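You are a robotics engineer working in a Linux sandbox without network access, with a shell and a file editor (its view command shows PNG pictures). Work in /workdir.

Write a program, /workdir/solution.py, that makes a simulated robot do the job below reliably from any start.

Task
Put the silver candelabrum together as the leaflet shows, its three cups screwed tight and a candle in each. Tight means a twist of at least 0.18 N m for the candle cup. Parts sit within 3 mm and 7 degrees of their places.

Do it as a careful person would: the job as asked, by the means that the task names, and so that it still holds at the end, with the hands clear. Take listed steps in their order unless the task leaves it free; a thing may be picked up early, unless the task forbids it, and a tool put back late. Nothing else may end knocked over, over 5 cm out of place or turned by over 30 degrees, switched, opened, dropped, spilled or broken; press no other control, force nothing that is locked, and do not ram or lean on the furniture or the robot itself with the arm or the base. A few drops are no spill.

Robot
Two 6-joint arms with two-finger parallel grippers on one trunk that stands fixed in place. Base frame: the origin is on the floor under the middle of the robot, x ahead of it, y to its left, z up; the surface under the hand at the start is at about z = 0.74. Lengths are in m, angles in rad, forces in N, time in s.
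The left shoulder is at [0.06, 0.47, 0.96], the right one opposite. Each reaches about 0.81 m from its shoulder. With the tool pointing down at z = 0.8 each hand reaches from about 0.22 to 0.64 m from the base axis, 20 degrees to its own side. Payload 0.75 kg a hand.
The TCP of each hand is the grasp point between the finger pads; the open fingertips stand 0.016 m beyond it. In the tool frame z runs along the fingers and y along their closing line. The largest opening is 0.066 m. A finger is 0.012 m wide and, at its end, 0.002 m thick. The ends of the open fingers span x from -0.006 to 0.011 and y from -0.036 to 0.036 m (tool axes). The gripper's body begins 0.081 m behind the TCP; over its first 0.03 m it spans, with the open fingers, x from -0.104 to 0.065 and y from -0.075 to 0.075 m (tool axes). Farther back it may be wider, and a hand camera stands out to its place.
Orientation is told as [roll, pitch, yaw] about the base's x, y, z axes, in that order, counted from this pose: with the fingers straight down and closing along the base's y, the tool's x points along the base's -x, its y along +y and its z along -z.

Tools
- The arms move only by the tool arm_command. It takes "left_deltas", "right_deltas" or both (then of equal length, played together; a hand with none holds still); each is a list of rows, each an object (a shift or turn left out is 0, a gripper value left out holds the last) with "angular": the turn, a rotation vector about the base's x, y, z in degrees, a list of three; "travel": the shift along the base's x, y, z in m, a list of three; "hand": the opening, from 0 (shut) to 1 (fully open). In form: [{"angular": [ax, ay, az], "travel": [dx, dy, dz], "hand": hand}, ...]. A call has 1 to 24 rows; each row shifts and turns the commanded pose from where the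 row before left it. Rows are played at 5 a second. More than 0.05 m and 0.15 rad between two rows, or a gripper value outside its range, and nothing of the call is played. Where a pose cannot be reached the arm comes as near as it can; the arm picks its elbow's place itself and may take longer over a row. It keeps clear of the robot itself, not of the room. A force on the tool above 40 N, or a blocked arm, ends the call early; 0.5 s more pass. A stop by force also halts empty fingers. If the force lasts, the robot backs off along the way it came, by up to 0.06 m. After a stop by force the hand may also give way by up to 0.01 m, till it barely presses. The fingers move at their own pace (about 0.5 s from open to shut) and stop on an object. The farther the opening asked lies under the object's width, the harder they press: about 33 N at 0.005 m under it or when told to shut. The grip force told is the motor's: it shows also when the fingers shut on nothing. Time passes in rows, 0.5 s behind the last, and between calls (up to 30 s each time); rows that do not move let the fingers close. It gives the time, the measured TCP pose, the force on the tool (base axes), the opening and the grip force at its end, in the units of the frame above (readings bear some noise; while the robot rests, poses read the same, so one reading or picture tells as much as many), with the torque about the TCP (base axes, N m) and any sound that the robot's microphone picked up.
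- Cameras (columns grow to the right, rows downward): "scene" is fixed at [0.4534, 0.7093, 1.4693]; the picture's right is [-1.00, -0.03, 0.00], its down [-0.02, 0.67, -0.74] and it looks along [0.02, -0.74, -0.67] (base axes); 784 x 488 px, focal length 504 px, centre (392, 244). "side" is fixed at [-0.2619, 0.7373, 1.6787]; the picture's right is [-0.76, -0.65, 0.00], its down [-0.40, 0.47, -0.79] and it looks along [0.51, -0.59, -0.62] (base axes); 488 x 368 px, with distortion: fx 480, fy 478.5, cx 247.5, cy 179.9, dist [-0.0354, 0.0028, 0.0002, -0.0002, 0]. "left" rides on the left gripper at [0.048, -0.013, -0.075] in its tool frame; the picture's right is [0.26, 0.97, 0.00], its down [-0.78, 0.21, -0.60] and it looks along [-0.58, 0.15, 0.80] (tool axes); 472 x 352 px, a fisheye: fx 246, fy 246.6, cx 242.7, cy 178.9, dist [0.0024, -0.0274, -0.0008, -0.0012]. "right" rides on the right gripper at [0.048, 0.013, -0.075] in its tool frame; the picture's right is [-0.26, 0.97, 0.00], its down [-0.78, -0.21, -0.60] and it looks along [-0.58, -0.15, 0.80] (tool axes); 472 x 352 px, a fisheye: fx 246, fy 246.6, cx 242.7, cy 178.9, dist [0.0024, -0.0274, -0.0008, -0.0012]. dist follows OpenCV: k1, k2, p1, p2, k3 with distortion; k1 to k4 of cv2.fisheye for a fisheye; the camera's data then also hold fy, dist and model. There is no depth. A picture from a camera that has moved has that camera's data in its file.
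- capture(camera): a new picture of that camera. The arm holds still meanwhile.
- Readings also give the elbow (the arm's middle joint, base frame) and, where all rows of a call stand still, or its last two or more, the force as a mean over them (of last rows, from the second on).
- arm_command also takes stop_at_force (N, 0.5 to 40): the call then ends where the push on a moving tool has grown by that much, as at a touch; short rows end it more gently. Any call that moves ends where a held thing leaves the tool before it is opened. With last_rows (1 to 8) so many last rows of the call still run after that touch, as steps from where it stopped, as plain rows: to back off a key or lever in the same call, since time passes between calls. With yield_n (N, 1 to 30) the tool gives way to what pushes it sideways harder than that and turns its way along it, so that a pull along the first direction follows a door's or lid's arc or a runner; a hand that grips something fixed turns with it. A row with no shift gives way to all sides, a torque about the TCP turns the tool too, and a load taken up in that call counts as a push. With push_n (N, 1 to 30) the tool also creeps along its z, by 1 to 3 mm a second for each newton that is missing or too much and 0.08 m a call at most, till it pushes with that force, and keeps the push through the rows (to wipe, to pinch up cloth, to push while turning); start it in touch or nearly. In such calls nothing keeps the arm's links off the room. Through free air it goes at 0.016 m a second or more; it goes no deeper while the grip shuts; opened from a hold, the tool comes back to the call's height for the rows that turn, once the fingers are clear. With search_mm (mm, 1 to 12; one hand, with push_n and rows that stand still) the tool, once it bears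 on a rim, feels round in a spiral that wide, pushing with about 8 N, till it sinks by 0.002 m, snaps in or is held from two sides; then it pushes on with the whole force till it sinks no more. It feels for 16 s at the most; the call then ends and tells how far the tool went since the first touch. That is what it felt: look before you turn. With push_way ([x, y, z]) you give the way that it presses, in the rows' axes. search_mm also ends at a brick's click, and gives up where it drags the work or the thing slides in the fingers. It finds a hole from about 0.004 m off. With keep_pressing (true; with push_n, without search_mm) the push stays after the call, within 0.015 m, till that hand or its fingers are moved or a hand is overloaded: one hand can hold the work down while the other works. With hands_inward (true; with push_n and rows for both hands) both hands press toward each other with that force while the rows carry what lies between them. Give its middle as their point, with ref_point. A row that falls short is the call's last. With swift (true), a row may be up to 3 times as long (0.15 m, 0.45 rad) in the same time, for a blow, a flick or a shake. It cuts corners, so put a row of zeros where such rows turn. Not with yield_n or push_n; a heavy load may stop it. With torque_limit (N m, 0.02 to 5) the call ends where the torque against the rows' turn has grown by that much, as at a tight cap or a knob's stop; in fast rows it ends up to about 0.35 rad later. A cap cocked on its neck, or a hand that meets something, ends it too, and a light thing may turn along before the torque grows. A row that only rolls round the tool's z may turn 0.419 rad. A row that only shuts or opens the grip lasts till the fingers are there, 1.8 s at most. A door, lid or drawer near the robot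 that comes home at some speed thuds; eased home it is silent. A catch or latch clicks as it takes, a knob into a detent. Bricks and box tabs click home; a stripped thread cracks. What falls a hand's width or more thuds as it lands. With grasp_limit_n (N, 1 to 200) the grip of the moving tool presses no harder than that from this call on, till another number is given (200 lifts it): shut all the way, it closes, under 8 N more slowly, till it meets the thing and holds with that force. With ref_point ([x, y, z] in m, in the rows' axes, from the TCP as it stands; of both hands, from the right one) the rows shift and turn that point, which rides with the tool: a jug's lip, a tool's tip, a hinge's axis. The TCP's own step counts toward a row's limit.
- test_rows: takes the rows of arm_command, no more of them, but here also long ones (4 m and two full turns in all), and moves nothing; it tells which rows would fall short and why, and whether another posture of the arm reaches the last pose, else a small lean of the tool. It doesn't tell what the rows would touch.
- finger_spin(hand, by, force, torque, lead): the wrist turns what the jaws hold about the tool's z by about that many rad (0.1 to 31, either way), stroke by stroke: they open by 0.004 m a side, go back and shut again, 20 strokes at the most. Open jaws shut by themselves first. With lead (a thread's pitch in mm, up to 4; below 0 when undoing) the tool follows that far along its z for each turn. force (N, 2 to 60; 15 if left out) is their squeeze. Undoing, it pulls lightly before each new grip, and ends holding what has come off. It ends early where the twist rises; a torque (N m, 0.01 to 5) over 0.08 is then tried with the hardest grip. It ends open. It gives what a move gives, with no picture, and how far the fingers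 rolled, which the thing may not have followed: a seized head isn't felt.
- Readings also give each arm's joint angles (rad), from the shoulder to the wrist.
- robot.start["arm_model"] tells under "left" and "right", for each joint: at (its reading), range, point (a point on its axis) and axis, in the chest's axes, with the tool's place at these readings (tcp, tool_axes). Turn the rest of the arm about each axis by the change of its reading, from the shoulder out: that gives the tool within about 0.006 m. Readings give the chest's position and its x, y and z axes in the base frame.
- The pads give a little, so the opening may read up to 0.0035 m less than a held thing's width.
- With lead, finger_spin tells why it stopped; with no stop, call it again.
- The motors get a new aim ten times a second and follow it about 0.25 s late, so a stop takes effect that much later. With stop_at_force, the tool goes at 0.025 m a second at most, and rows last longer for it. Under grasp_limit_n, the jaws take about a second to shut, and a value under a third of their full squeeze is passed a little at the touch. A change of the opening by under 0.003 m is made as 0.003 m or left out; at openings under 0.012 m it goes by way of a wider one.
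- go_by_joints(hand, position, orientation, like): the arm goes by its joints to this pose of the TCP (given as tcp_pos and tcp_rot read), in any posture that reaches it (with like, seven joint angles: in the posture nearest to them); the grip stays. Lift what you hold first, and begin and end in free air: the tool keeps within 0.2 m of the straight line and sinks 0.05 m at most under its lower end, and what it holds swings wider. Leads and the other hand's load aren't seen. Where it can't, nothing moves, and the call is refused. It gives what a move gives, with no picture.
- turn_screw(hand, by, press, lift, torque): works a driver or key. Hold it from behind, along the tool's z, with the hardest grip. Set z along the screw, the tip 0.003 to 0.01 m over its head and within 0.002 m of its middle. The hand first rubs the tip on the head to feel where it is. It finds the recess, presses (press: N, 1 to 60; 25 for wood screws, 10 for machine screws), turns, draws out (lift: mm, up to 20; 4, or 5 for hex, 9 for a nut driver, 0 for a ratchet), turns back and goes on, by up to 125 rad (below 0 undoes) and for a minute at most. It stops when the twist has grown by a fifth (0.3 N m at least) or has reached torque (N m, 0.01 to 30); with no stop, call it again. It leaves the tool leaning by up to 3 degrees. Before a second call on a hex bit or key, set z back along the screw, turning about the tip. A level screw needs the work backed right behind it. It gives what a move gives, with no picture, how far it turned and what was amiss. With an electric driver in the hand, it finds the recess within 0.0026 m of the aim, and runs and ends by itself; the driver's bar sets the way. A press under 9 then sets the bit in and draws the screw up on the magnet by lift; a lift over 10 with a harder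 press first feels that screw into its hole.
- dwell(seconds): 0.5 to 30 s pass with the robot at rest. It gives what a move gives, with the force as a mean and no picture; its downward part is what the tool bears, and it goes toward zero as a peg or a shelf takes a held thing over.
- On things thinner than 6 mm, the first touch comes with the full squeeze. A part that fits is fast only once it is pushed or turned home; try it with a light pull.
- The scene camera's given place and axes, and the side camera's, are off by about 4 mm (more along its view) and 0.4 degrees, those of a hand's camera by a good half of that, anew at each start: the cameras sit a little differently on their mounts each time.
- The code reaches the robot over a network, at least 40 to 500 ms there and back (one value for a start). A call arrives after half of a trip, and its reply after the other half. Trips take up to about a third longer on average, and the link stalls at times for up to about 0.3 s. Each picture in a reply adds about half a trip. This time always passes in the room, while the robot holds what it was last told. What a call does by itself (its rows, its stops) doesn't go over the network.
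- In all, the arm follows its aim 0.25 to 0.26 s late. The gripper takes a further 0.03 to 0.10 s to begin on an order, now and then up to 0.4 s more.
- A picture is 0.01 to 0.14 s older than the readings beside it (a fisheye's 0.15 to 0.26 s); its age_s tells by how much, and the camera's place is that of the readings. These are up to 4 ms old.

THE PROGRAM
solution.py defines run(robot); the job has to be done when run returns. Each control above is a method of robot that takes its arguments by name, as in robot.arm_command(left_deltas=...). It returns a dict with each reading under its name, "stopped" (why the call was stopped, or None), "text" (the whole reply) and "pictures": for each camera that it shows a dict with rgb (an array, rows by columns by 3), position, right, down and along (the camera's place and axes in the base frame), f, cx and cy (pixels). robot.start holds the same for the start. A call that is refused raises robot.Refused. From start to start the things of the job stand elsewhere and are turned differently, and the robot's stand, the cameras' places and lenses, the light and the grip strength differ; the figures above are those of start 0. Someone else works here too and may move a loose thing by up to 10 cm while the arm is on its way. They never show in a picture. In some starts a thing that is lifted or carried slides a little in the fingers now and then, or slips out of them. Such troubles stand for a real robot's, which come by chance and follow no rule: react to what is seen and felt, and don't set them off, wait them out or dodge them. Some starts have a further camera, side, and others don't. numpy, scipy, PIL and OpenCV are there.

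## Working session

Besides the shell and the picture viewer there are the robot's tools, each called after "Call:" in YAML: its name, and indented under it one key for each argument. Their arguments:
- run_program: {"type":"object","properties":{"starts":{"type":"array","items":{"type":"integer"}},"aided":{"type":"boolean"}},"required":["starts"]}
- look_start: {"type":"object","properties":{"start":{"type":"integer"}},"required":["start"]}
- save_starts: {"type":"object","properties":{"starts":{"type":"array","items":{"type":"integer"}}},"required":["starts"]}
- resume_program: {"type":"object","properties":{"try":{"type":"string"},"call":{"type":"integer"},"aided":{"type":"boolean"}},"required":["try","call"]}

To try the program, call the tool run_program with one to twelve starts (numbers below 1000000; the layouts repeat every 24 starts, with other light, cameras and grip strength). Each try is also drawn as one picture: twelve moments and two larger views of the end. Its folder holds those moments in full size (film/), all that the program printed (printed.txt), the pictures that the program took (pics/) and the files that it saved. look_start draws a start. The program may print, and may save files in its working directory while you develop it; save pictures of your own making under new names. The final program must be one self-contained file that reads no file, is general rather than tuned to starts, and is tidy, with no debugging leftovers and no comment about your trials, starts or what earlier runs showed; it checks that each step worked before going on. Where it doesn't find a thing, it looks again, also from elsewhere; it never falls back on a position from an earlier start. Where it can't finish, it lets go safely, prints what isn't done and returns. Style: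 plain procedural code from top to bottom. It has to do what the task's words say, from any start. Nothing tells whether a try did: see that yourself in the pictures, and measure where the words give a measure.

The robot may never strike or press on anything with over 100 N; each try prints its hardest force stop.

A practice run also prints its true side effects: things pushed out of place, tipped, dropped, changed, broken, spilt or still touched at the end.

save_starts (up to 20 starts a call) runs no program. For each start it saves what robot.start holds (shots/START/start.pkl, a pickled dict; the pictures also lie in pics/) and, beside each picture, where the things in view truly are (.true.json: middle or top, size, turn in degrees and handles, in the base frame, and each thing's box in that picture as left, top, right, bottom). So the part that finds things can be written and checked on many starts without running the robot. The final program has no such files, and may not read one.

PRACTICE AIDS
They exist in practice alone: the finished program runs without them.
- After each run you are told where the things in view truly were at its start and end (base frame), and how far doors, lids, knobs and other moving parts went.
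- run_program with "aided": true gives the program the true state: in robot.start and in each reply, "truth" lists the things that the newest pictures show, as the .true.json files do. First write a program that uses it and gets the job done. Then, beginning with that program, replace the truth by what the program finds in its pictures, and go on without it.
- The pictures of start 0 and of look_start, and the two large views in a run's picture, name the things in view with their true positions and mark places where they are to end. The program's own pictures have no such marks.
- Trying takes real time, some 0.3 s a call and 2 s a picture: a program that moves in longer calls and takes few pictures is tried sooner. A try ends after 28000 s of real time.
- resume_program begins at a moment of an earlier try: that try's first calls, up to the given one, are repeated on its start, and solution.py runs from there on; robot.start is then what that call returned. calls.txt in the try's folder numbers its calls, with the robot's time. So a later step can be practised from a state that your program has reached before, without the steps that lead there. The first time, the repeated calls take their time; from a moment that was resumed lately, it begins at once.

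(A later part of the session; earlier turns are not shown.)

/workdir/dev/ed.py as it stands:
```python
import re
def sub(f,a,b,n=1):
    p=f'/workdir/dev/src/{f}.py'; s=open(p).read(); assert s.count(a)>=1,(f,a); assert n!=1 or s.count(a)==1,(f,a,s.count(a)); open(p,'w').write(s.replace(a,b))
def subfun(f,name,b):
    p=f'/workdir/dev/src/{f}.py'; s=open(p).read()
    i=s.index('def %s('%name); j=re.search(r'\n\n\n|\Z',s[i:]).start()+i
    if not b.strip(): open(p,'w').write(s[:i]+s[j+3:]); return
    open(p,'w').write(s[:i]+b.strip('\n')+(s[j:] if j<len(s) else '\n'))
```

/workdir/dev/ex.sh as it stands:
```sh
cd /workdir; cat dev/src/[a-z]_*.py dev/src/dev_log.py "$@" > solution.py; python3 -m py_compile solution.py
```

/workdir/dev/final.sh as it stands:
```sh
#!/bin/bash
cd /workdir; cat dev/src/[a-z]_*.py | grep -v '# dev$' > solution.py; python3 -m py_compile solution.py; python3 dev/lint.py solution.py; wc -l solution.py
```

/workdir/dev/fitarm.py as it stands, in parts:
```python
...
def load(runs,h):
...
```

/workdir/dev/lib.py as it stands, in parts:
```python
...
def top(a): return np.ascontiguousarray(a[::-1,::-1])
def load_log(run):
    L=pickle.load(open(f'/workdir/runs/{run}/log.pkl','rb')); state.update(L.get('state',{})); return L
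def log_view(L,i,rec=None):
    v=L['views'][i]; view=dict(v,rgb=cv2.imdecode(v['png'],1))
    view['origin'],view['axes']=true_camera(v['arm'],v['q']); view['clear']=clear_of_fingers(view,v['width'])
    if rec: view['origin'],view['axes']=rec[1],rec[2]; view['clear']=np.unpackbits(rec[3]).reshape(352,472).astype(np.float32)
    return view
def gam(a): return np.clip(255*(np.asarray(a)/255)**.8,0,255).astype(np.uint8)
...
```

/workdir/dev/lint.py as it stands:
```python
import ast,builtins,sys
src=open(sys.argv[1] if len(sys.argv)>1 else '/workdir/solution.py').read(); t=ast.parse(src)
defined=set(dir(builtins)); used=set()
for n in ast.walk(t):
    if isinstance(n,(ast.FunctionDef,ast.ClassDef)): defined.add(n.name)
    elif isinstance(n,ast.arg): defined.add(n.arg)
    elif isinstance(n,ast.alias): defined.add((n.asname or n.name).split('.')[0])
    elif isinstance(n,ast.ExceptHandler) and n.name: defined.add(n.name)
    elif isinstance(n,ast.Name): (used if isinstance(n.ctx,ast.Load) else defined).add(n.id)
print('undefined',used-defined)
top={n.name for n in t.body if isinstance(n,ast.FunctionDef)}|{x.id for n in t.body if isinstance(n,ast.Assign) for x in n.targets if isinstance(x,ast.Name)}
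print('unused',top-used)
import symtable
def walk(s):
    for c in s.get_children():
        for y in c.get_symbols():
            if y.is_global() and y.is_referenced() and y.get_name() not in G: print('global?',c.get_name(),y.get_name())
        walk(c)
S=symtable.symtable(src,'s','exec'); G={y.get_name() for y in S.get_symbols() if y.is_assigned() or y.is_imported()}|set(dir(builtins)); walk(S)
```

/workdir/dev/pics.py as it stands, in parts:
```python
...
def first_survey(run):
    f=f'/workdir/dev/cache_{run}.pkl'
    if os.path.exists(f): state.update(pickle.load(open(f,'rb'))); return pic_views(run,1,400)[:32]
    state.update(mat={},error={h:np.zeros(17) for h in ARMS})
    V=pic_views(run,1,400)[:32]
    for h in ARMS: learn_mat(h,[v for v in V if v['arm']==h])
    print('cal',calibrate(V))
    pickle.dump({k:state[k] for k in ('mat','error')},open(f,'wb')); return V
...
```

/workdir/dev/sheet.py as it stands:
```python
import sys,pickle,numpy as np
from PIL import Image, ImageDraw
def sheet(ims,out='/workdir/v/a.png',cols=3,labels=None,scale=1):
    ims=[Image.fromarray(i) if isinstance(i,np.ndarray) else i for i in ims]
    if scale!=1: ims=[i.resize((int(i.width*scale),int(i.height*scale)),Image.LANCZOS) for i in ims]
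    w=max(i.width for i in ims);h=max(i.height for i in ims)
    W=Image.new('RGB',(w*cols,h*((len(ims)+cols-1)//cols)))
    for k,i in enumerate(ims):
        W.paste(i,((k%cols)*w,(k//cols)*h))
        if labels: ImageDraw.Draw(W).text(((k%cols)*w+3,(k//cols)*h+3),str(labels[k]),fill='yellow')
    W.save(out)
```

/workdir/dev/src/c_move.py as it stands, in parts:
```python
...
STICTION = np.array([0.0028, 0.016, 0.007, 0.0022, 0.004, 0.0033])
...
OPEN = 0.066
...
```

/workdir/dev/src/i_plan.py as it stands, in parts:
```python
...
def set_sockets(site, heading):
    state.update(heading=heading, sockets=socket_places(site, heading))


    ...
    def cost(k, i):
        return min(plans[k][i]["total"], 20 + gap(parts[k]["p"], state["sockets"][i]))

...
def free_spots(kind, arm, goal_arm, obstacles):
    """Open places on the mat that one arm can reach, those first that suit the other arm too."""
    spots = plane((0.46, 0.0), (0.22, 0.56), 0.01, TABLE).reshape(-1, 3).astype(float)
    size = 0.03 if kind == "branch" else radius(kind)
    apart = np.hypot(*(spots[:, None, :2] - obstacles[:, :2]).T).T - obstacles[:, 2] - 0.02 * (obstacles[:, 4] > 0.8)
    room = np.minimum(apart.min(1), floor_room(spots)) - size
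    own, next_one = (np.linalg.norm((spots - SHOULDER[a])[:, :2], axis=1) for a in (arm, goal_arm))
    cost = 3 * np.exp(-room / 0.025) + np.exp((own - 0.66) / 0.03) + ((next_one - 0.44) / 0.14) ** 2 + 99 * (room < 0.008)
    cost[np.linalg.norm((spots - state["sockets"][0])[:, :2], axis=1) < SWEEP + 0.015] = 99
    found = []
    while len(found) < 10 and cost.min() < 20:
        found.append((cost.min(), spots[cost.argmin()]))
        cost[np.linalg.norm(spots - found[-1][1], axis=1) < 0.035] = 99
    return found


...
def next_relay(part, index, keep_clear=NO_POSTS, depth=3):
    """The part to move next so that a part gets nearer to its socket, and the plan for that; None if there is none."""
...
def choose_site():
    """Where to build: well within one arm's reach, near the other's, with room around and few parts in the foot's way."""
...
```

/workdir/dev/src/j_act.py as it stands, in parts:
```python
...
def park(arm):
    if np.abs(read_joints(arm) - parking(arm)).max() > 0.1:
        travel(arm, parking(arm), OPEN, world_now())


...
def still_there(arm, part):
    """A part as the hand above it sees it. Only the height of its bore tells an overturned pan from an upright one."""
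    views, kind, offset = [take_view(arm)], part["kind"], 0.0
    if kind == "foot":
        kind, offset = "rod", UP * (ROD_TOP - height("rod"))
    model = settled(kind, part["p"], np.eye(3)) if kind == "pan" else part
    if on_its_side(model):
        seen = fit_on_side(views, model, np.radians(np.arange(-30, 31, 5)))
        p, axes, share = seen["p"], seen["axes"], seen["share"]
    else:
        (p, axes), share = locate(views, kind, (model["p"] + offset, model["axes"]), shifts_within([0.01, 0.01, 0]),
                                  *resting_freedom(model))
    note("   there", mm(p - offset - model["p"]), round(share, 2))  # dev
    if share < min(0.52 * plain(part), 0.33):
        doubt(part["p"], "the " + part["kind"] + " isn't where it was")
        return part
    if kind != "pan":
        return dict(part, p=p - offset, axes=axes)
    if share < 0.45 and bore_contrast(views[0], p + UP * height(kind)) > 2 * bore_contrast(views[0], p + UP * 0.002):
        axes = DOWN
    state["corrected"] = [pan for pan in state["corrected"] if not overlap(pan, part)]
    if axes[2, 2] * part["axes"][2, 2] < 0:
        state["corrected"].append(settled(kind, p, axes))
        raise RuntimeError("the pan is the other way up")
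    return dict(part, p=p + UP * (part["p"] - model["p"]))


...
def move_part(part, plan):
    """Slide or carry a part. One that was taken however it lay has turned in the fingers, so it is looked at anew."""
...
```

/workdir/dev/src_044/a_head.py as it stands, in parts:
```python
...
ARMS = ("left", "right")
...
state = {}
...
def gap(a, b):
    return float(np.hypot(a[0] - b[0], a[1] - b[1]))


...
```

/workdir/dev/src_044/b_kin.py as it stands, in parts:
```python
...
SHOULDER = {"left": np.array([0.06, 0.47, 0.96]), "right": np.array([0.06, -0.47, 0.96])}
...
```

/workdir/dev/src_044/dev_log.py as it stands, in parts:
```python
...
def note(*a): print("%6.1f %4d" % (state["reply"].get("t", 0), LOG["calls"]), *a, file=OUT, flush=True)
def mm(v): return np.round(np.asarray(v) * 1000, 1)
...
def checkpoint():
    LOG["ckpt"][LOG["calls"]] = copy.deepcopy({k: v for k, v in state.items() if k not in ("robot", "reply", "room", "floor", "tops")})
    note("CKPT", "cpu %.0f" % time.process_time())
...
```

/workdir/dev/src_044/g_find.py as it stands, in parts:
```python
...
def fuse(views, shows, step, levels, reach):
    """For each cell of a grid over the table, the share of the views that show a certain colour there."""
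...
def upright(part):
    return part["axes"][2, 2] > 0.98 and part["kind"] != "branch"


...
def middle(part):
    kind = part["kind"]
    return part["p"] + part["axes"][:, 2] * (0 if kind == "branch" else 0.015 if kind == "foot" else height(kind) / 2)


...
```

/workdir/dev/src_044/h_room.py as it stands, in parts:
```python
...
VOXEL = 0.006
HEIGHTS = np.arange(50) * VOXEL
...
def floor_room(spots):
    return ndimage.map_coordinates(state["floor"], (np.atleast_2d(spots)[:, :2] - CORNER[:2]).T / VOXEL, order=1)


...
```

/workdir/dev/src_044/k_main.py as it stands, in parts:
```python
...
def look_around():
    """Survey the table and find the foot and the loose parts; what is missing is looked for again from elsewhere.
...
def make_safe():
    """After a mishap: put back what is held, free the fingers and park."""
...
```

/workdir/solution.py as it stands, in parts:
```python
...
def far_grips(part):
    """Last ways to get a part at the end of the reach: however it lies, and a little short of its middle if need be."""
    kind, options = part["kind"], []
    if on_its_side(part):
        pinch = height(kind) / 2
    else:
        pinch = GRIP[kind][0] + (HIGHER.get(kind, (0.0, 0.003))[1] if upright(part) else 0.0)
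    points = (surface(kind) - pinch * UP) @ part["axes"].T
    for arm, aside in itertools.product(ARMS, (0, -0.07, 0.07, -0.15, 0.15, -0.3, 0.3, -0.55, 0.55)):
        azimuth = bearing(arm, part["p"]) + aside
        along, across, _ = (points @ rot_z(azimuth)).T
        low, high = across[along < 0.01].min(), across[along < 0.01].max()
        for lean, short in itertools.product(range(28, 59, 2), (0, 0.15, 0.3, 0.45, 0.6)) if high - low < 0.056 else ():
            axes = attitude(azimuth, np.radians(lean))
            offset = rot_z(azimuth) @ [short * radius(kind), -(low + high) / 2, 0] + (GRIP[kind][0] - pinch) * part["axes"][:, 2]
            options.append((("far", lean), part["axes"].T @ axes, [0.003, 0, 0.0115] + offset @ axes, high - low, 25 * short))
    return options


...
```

View /workdir/v/a.png

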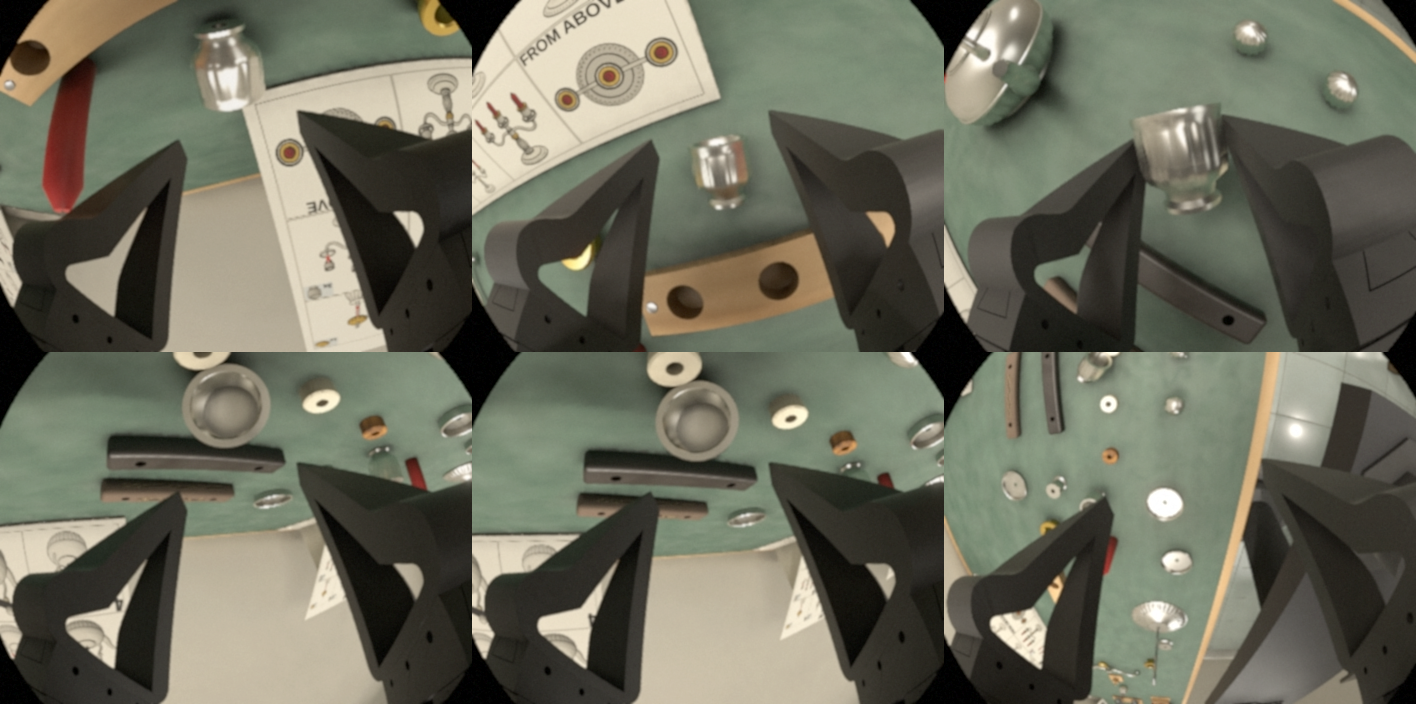

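```bash
cd /workdir && grep -h -A1 "take .*'lying'" runs/04[1-5]*/out.txt | grep -v "^--" | cut -c1-110 | paste - - | awk '{$1="";$2="";print}' | cut -c1-170; cat > /tmp/r7.py <<'EOF'
exec(open('/workdir/dev/pics.py').read())
ims=[]
for run in ('044_start156','044_start141'):
    state.update(pickle.load(open(f'/tmp/st0_{run}.pkl','rb')))
    V=first_survey(run)
    filled, seen = fuse(V, not_mat, VOXEL, HEIGHTS[:3] + 0.002, 0.45)
    tops=state['tops']
    g=np.dstack([filled[...,0],filled[...,1],(tops>=0)*1.0])
    ims.append(cv2.resize(top((g*255).astype(np.uint8)),None,fx=5,fy=5,interpolation=cv2.INTER_NEAREST))
cv2.imwrite('/workdir/v/a.png',np.concatenate(ims)[...,::-1])
EOF
python /tmp/r7.py
```

```text
  take stem [412.4 235.2 762.2] left ('lying', 75) 0.2 782.4 359 there [-2. -1. 0.] 0.49
  take riser [482. 437. 752.2] left ('lying', -55) 0.2 1022.5 497 there [-3.1 -3. 0. ] 0.46
  take candle [ 448. -373. 750.1] right ('lying', -60) 0.6 1908.0 1018 there [0. 1. 0.] 0.61
  take candle [ 468. -423. 750.1] right ('lying', 55) 0.5 1996.2 1067 there [0. 1. 0.] 0.62
  take nozzle [ 305.6 -204.5 762. ] right ('lying', 145) 0.5 512.7 241 there [ 0.1 -0.8 -0. ] 0.62
  take nozzle [ 286.5 -204.4 761.9] right ('lying', 145) 0.5 680.2 323 there [-0.7 -0.6 -0. ] 0.64
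  take cup [ 406.1 -475.9 755.4] right ('lying', 60) 0.8 1214.0 578 there [-4.7 0.6 0. ] 0.43
  take collar [440. 324. 758.2] left ('lying', -50) 0.2 1255.9 597 there [2.5 1.5 0. ] 0.43
  take collar [443. 327. 758.2] left ('lying', 55) 0.2 1744.0 830 there [ 0.5 -0.5 0. ] 0.33
  take nozzle [ 462. -367.5 762.1] right ('lying', -130) 1.2 654.7 295 there [ 2. -0.9 -0.1] 0.47
  take collar [409. 210. 758.2] left ('lying', -45) 0.5 700.4 317 there [0. 2. 0.] 0.49
  take stem [507. 467. 762.2] left ('lying', -70) 0.2 763.5 352 there [1. 3. 0.] 0.48
  take cup [ 641.5 -131.1 755.4] right ('lying', 125) 4.8 1424.6 77 there [-13.5 9.1 0. ] 0.39
  take cup [ 643.5 -127.1 755.4] right ('lying', -130) 5.7 1626.1 161 there [ 2. -1. 0.] 0.47
  take cup [ 489.4 -560.5 755.4] right ('lying', -40) 0.7 1672.0 179 there [-22. -6.4 0. ] 0.32
  take cup [ 488. -563. 755.4] right ('lying', -45) 0.6 1871.9 264 there [-22. -6.4 0. ] 0.35
```

View /workdir/v/a.png

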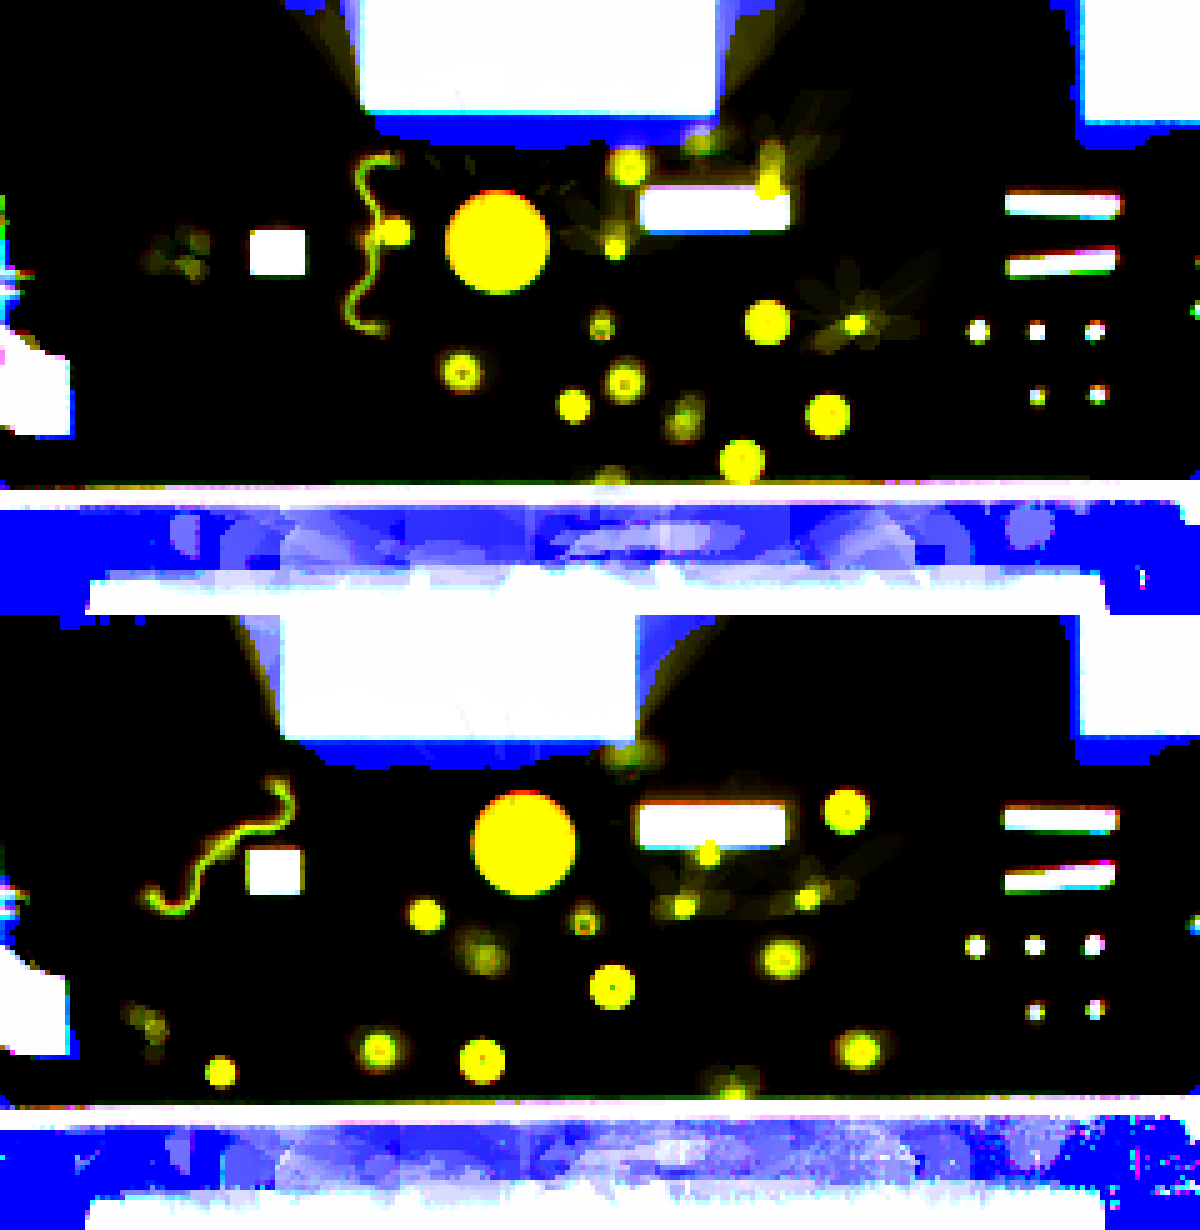

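```bash
cd /workdir && cat > /tmp/p3.py <<'EOF'
exec(open('/workdir/dev/ed.py').read())
sub('j_act','''        p, axes, share = seen["p"], seen["axes"], seen["share"]
''','''        p, axes, share = seen["p"], seen["axes"], seen["share"] * (gap(seen["p"], model["p"]) < 0.007)
''')
sub('j_act','''    """A part as the hand above it sees it. Only the height of its bore tells an overturned pan from an upright one."""''',
'''    """A part as the hand above it sees it.

    A lying part's patch merges with things behind it, so a large shift isn't trusted.
    Only the height of its bore tells an overturned pan from an upright one.
    """''')
sub('i_plan','''    cost[np.linalg.norm((spots - state["sockets"][0])''','''    cost += 4 * np.exp((size - floor_room(spots)) / 0.02)
    cost[np.linalg.norm((spots - state["sockets"][0])''')
EOF
python /tmp/p3.py
cat > dev/e32.py <<'EOF'
def tilts(): note("TILTS", [(p["kind"], mm(middle(p))[:2].tolist(), round(float(p["axes"][2, 2]), 2), round(p.get("share", 0), 2)) for p in state["loose"] if not upright(p)])
def main(robot):
    state.clear()
    state.update(robot=robot, reply=robot.start, aim={}, mat={}, error={arm: np.zeros(17) for arm in ARMS},
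                 pull={arm: np.array([STICTION, -STICTION]) for arm in ARMS}, holding=None, open=OPEN,
                 done=[], unsure=None, tight=set(), doubted=[], tried=[], corrected=[])
    for attempt in range(3):
        try:
            make_safe(); checkpoint(); look_around(); tilts()
            choose_site(); set_sockets(state["foot"]["p"], state["heading"])
            for _ in range(7):
                far = lambda p: min(gap(p["p"], SHOULDER[a]) for a in ARMS)
                todo = sorted([p for p in state["loose"] if p["kind"] != "branch" and (not upright(p) or far(p) > 0.735)], key=lambda p: -far(p))
                move = next(filter(None, (next_relay(p, 0) for p in todo)), None)
                if move is None: break
                move_part(*move)
            print("left", [(p["kind"], mm(p["p"])) for p in todo])
            for arm in ARMS: park(arm)
            return
        except Exception as mishap:
            print("Starting over:", mishap); note("MISHAP", traceback.format_exc())
EOF
bash dev/ex.sh dev/e32.py
```

```text
(no output)
```

Call:
resume_program:
  try: "044_start156"
  call: 522

```text
start 156: the program ran to its end; ended at 1955 s after 307 calls; force stops 0; side effects: none; picture: runs/046_start156/film.png
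truly, at the start (base frame, m): candelabrum foot middle [0.562, 0.117, 0.822], turned 7.0 degrees; reel collar middle [0.364, 0.027, 0.748], turned -178.0 degrees; fluted stem middle [0.533, 0.486, 0.764], turned 4.0 degrees; gilt knop middle [0.573, 0.237, 0.749], turned -63.0 degrees; silver branch middle [0.558, 0.266, 0.753], turned -6.0 degrees; plain riser middle [0.455, -0.008, 0.753], turned -41.0 degrees; drip pan middle [0.351, -0.28, 0.745], turned -82.0 degrees; gilt nozzle middle [0.407, 0.16, 0.751], turned -127.0 degrees; red candle middle [0.552, -0.026, 0.779], turned -152.0 degrees; drip pan middle [0.297, -0.176, 0.745], turned -157.0 degrees; gilt nozzle middle [0.391, -0.036, 0.751], turned 68.0 degrees; red candle middle [0.459, -0.312, 0.779], turned -166.0 degrees; drip pan middle [0.462, -0.208, 0.745], turned 94.0 degrees; gilt nozzle middle [0.644, -0.044, 0.751], turned 36.0 degrees; red candle middle [0.63, -0.21, 0.779], turned 33.0 degrees; candle cup middle [0.663, -0.131, 0.758], turned -167.0 degrees
truly, at the end (base frame, m): candelabrum foot middle [0.38, -0.096, 0.822], turned 6.0 degrees; reel collar middle [0.364, 0.027, 0.748], turned -178.0 degrees; fluted stem middle [0.533, 0.486, 0.764], turned 4.0 degrees; gilt knop middle [0.573, 0.237, 0.749], turned -63.0 degrees; silver branch middle [0.558, 0.266, 0.753], turned -6.0 degrees; plain riser middle [0.536, -0.414, 0.753], turned 20.0 degrees; drip pan middle [0.351, -0.28, 0.745], turned -82.0 degrees; gilt nozzle middle [0.407, 0.16, 0.751], turned -127.0 degrees; red candle middle [0.565, -0.457, 0.779], turned 103.0 degrees; drip pan middle [0.625, -0.413, 0.745], turned 8.0 degrees; gilt nozzle middle [0.563, -0.335, 0.751], turned 55.0 degrees; red candle middle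 [0.459, -0.312, 0.779], turned -166.0 degrees; drip pan middle [0.375, -0.391, 0.745], turned -73.0 degrees; gilt nozzle middle [0.661, -0.012, 0.751], turned 94.0 degrees; red candle middle [0.632, -0.21, 0.779], turned 36.0 degrees; candle cup middle [0.416, -0.26, 0.758], turned -151.0 degrees
Starting over: the fingers didn't get the nozzle
Starting over: the cup isn't where it was
left [('nozzle', array([664.9,  -7.8, 739.4]))]
```

Call:
resume_program:
  try: "044_start141"
  call: 190

```text
start 141: the program ran to its end; ended at 714 s after 117 calls; force stops 0; side effects: none; picture: runs/047_start141/film.png
truly, at the start (base frame, m): candelabrum foot middle [0.581, 0.081, 0.822], turned 92.0 degrees; reel collar middle [0.494, 0.198, 0.748], turned 156.0 degrees; fluted stem middle [0.36, 0.53, 0.764], turned -126.0 degrees; gilt knop middle [0.309, 0.447, 0.749], turned -22.0 degrees; silver branch middle [0.573, 0.441, 0.753], turned -49.0 degrees; plain riser middle [0.482, 0.008, 0.753], turned -35.0 degrees; drip pan middle [0.406, -0.024, 0.745], turned -124.0 degrees; gilt nozzle middle [0.336, 0.257, 0.751], turned 155.0 degrees; red candle middle [0.51, -0.258, 0.779], turned -108.0 degrees; drip pan middle [0.32, 0.133, 0.745], turned -113.0 degrees; gilt nozzle middle [0.437, -0.229, 0.751], turned -119.0 degrees; red candle middle [0.56, -0.14, 0.779], turned -36.0 degrees; drip pan middle [0.613, -0.305, 0.745], turned 38.0 degrees; gilt nozzle middle [0.326, -0.322, 0.751], turned 86.0 degrees; red candle middle [0.5, -0.111, 0.779], turned 35.0 degrees; candle cup middle [0.445, 0.128, 0.758], turned -62.0 degrees
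truly, at the end (base frame, m): candelabrum foot middle [0.378, -0.065, 0.822], turned 73.0 degrees; reel collar middle [0.494, 0.198, 0.748], turned 156.0 degrees; fluted stem middle [0.36, 0.53, 0.764], turned -126.0 degrees; gilt knop middle [0.309, 0.447, 0.749], turned -22.0 degrees; silver branch middle [0.573, 0.441, 0.753], turned -49.0 degrees; plain riser middle [0.495, -0.376, 0.753], turned 40.0 degrees; drip pan middle [0.426, -0.321, 0.745], turned -4.0 degrees; gilt nozzle middle [0.336, 0.257, 0.751], turned 155.0 degrees; red candle middle [0.51, -0.258, 0.779], turned -108.0 degrees; drip pan middle [0.32, 0.133, 0.745], turned -113.0 degrees; gilt nozzle middle [0.437, -0.229, 0.751], turned -119.0 degrees; red candle middle [0.437, -0.404, 0.779], turned -140.0 degrees; drip pan middle [0.613, -0.305, 0.745], turned 38.0 degrees; gilt nozzle middle [0.326, -0.322, 0.751], turned 86.0 degrees; red candle middle [0.545, -0.437, 0.779], turned 95.0 degrees; candle cup middle [0.445, 0.128, 0.758], turned -62.0 degrees
left []
```

```bash
cd /workdir && for r in 046_start156 047_start141; do grep -v "calibrate\|^  File\|^    \|^$\|Traceback\|found" runs/$r/out.txt | cut -c1-200; done; cat > /tmp/r8.py <<'EOF'
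exec(open('/workdir/dev/lib.py').read())
import re
ims=[]
for run in ('046_start156','047_start141'):
    L=load_log(run)
    calls=[int(l.split()[1]) for l in open(f'/workdir/runs/{run}/out.txt') if re.search(r'  (there|hold|lies) ',l)]
    ims+=[gam(log_view(L,i)['rgb']) for i,v in enumerate(L['views']) if v['call'] in calls]
sheet(ims[-12:],cols=4,scale=0.7)
EOF
python /tmp/r8.py
```

```text
1251.7    6 CKPT cpu 0
1387.3   74 TILTS [('cup', [659.3, -131.6], 0.07, 0.52), ('branch', [560.2, 268.3], 0.03, 0.41)]
1387.3   74 CKPT cpu 54
1387.3   74 take candle [555.4 -22.2 740.3] right ('full', 35) 0.8
1424.8   77    there [1.2 0.6 0. ] 0.68
1435.1   84    down [ 1.8 -1.7  0.8]
1437.6   85    gripped 0.0194 12.3
1440.2   86 set down candle [ 570. -460.  740.]
1445.3   88    hold [-1.2  0.1 10.2] -10.3 0.44
1451.4   91    down [-1.7  0.3 -1. ]
1457.1   94 CKPT cpu 58
1457.1   94 take nozzle [649.6 -10.7 739.4] right ('far', 54) 20.1
1465.8   96    there [ 1.7 -0.2  0.1] 0.71
1474.9  102    down [ 0.2 -0.3  0.4]
1478.8  103    gripped 0.0 1.3
RuntimeError: the fingers didn't get the nozzle
1495.5  110 CKPT cpu 59
1630.6  178 TILTS [('cup', [659.3, -132.6], 0.07, 0.52), ('branch', [560.0, 267.9], 0.03, 0.38)]
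1630.6  178 CKPT cpu 94
1630.6  178 take cup [ 641.5 -131.1  755.4] right ('lying', -125) 4.0
1668.7  181    there [3.2 1.6 0. ] 0.45
1691.5  199    down [ 0.  -1.5 -6.9]
1693.4  200    gripped 0.0302 32.9
1695.7  201 set down cup [ 390.  -470.   755.4]
1708.9  205    hold [-3.4 -0.1  4.7] 14.2 0.21
1715.2  209    down [0.  0.8 1.3]
1721.5  212 CKPT cpu 103
1721.5  212 take cup [ 390.1 -469.9  755.4] right ('lying', -50) 0.7
1734.7  214    there [3. 9. 0.] 0.0
RuntimeError: the cup isn't where it was
1748.7  220 CKPT cpu 103
1883.5  288 TILTS [('branch', [560.2, 268.0], 0.02, 0.4), ('cup', [394.4, -443.7], 0.07, 0.44)]
1883.5  288 CKPT cpu 144
1883.5  288 take cup [ 392.8 -461.5  755.4] right ('lying', 50) 0.7
1918.4  290    there [0. 1. 0.] 0.54
1925.0  294    down [-0.7 -0.3  1.5]
1927.0  295    gripped 0.0317 33.4
1929.2  296 set down cup [ 420. -260.  742.]
1936.8  299    hold [ 0.5 -0.  -0.2] 0.8 0.26
1943.7  303    down [-0.6  0.   0.2]
1955.0  307 END [] set() cpu 145
 471.8    6 CKPT cpu 1
 598.0   74 TILTS [('branch', [570.3, 448.5], -0.05, 0.42), ('cup', [695.0, -188.0], 0.07, 0.46)]
 598.0   74 CKPT cpu 55
 598.0   74 take cup [ 688.9 -171.1  755.4] right ('far', 40) 2.4
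 633.6   76    there [-4.4 -4.1  0. ] 0.4
 645.1   85    down [-1.2  1.8 -2. ]
 646.9   86    gripped 0.0441 33.4
 649.1   87 set down cup [ 360.  -440.   755.4]
 654.2   89    hold [ 4.8 -0.  -1.5] 27.4 0.2
 660.0   93    down [ 0.8 -0.8 -1.3]
 671.9  100    lies [ 357.4 -441.2  755.4] [ 0.7054 -0.7054  0.0698] 0.39992355585098266
 671.9  100 CKPT cpu 62
 671.9  100 take cup [ 357.4 -441.2  755.4] right ('lying', 55) 0.4
 683.2  102    there [3.4 1.  0. ] 0.46
 689.4  106    down [-0.5 -0.   0.4]
 690.8  107    gripped 0.0321 32.9
 692.9  108 set down cup [ 600. -370.  742.]
 698.6  110    hold [-3.9  0.1  4. ] -19.6 0.32
 704.7  113    down [0.7 0.2 0.2]
 714.2  117 END [] set() cpu 63
```

View /workdir/v/a.png

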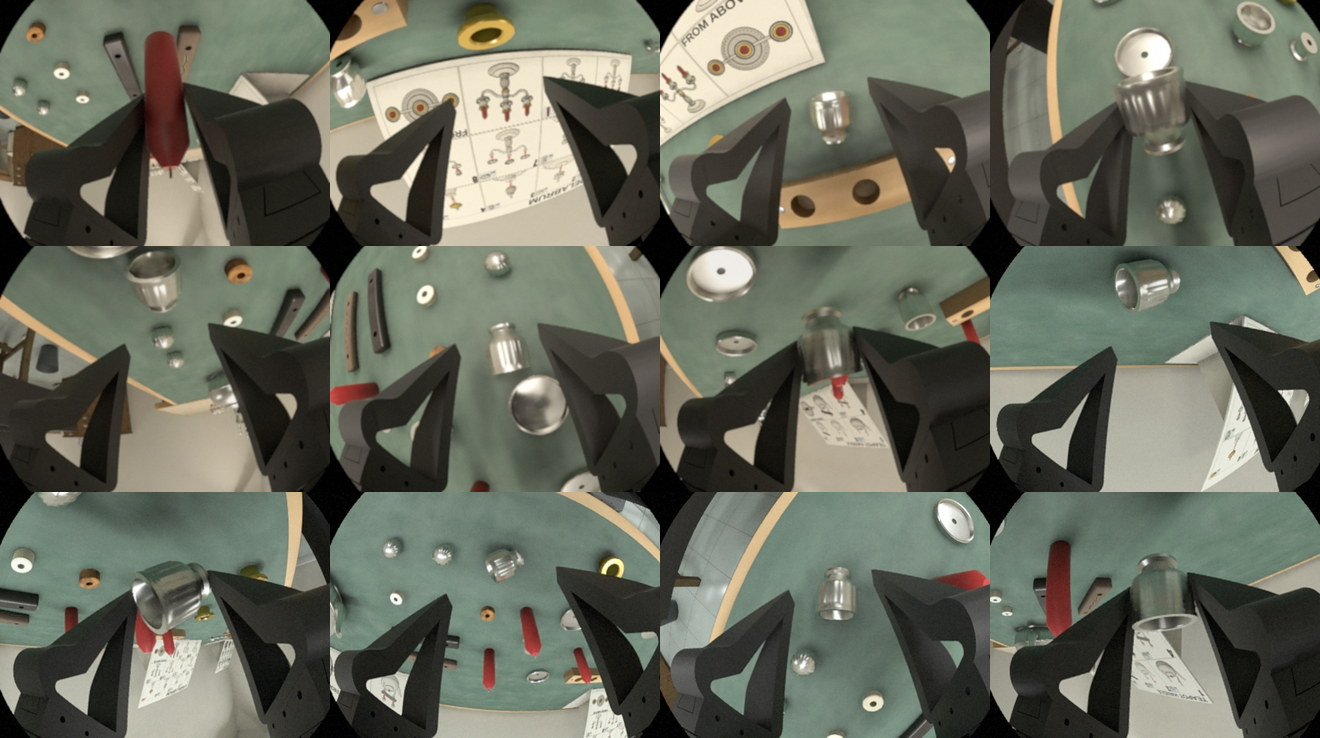

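```bash
cd /workdir && cat > /tmp/p4.py <<'EOF'
exec(open('/workdir/dev/ed.py').read())
sub('i_plan','(0, 0.15, 0.3, 0.45, 0.6)','(0, 0.15, 0.3, 0.45)')
EOF
python /tmp/p4.py; bash dev/final.sh; cp solution.py dev/clean_048.py; cp -r dev/src dev/src_048; wc -l solution.py; diff dev/clean_044.py solution.py
```

```text
undefined set()
unused {'run'}
2331 solution.py
2331 solution.py
197a198
>         aims[-1][1] = min(aims[-1][1], JOINT_HIGH[1] - 0.002)
1232a1234,1238
> def tilt_at_rest(kind, axes):
>     """The tilt at which a part can rest that is nearest to an attitude."""
>     return min(np.radians(RESTS[kind]), key=lambda rest: abs(rest - np.arccos(np.clip(axes[2, 2], -1, 1))))
> 
> 
1234,1237c1240,1242
<     """A part that was let go in some attitude, at the nearest tilt at which it can rest."""
<     x, y, z = axes[:, 2]
<     tilt = np.radians(min(RESTS[kind], key=lambda rest: abs(np.radians(rest) - np.arccos(np.clip(z, -1, 1)))))
<     p, axes = resting(kind, xy, np.arctan2(y, x) * (tilt > 0), tilt)
---
>     """A part that was let go in some attitude."""
>     tilt = tilt_at_rest(kind, axes)
>     p, axes = resting(kind, xy, np.arctan2(axes[1, 2], axes[0, 2]) * (tilt > 0), tilt)
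1269a1275,1293
> def far_grips(part):
>     """Last ways to get a part at the end of the reach: however it lies, and a little short of its middle if need be."""
>     kind, options = part["kind"], []
>     if on_its_side(part):
>         pinch = height(kind) / 2
>     else:
>         pinch = GRIP[kind][0] + (HIGHER.get(kind, (0.0, 0.003))[1] if upright(part) else 0.0)
>     points = (surface(kind) - pinch * UP) @ part["axes"].T
>     for arm, aside in itertools.product(ARMS, (0, -0.07, 0.07, -0.15, 0.15, -0.3, 0.3, -0.55, 0.55)):
>         azimuth = bearing(arm, part["p"]) + aside
>         along, across, _ = (points @ rot_z(azimuth)).T
>         low, high = across[along < 0.01].min(), across[along < 0.01].max()
>         for lean, short in itertools.product(range(28, 59, 2), (0, 0.15, 0.3, 0.45)) if high - low < 0.056 else ():
>             axes = attitude(azimuth, np.radians(lean))
>             offset = rot_z(azimuth) @ [short * radius(kind), -(low + high) / 2, 0] + (GRIP[kind][0] - pinch) * part["axes"][:, 2]
>             options.append((("far", lean), part["axes"].T @ axes, [0.003, 0, 0.0115] + offset @ axes, high - low, 25 * short))
>     return options
> 
> 
1415a1440
>     cost += 4 * np.exp((size - floor_room(spots)) / 0.02)
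1481c1506,1513
< def blockers(part):
---
> def fetch(part, index, keep_clear):
>     """A grasp and a resting pose that bring a part nearer just as it lies; None if there is none."""
>     picks = pickups(part, world_now(part), far_grips)
>     plan = relay_at(part, index, picks, tilt_at_rest(part["kind"], part["axes"]), keep_clear)
>     return plan if plan["total"] < np.inf else None
> 
> 
> def blockers(part, choices):
1484c1516
<     for pick in pickups(part, world_now(part, *others))[:1]:
---
>     for pick in pickups(part, world_now(part, *others), choices)[:1]:
1495,1502c1527,1536
<     plan = relay(part, index, keep_clear)
<     if plan is not None:
<         return part, plan
<     in_the_way, lane = blockers(part) if depth else ([], NO_POSTS)
<     for neighbour in in_the_way:
<         move = next_relay(neighbour, 0, np.r_[keep_clear, lane], depth - 1)
<         if move is not None:
<             return move
---
>     far = part["kind"] != "branch" and min(gap(part["p"], SHOULDER[arm]) for arm in ARMS) > 0.6
>     for how, choices in ((relay, grips), (fetch, far_grips))[:1 + far]:
>         plan = how(part, index, keep_clear)
>         if plan is not None:
>             return part, plan
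>         in_the_way, lane = blockers(part, choices) if depth else ([], NO_POSTS)
>         for neighbour in in_the_way:
>             move = next_relay(neighbour, 0, np.r_[keep_clear, lane], depth - 1)
>             if move is not None:
>                 return move
1678c1712,1716
<     """A part as the hand above it sees it. Only the height of its bore tells an overturned pan from an upright one."""
---
>     """A part as the hand above it sees it.
> 
>     A lying part's patch merges with things behind it, so a large shift isn't trusted.
>     Only the height of its bore tells an overturned pan from an upright one.
>     """
1685c1723
<         p, axes, share = seen["p"], seen["axes"], seen["share"]
---
>         p, axes, share = seen["p"], seen["axes"], seen["share"] * (gap(seen["p"], model["p"]) < 0.007)
1705c1743
<     arm, kind, width = plan["arm"], part["kind"], plan["grip"][3]
---
>     arm, kind, width, far = plan["arm"], part["kind"], plan["grip"][3], plan["grip"][0][0] == "far"
1709c1747
<     seen = ways_up(still_there(arm, part))[plan["way"]]
---
>     planned, seen = (ways_up(version)[plan["way"]] for version in (part, still_there(arm, part)))
1710a1749,1750
>     if on_its_side(seen) and (far or joints_for(arm, pick["p"], pick["axes"]) is None):
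>         pick = grasp(dict(planned, p=planned["p"] + middle(seen) - middle(planned)), arm, plan["grip"])
1716,1717c1756,1757
<     gripped = set_fingers(arm, 0, 14 if kind == "candle" else 200)
<     if not max(width - 0.0075, 0.0012) < gripped < width + 0.003:
---
>     gripped = set_fingers(arm, 0, 14 if kind == "candle" or far and upright(part) else 200)
>     if not (0.012 if far else max(width - 0.0075, 0.0012)) < gripped < width + (0.008 if far else 0.003):
1768a1809
>     """Slide or carry a part. One that was taken however it lay has turned in the fingers, so it is looked at anew."""
1771,1773c1812,1816
<     else:
<         pick = take(part, plan)
<         state["loose"].append(set_down(pick, *plan["rest"]))
---
>         return
>     part = set_down(take(part, plan), *plan["rest"])
>     state["loose"].append(part)
>     if plan["grip"][0][0] == "far" and on_its_side(part):
>         part.update(fit_on_side(look_at(plan["arm"], middle(part), world_now()), part, np.radians(np.arange(0, 360, 10))))
```

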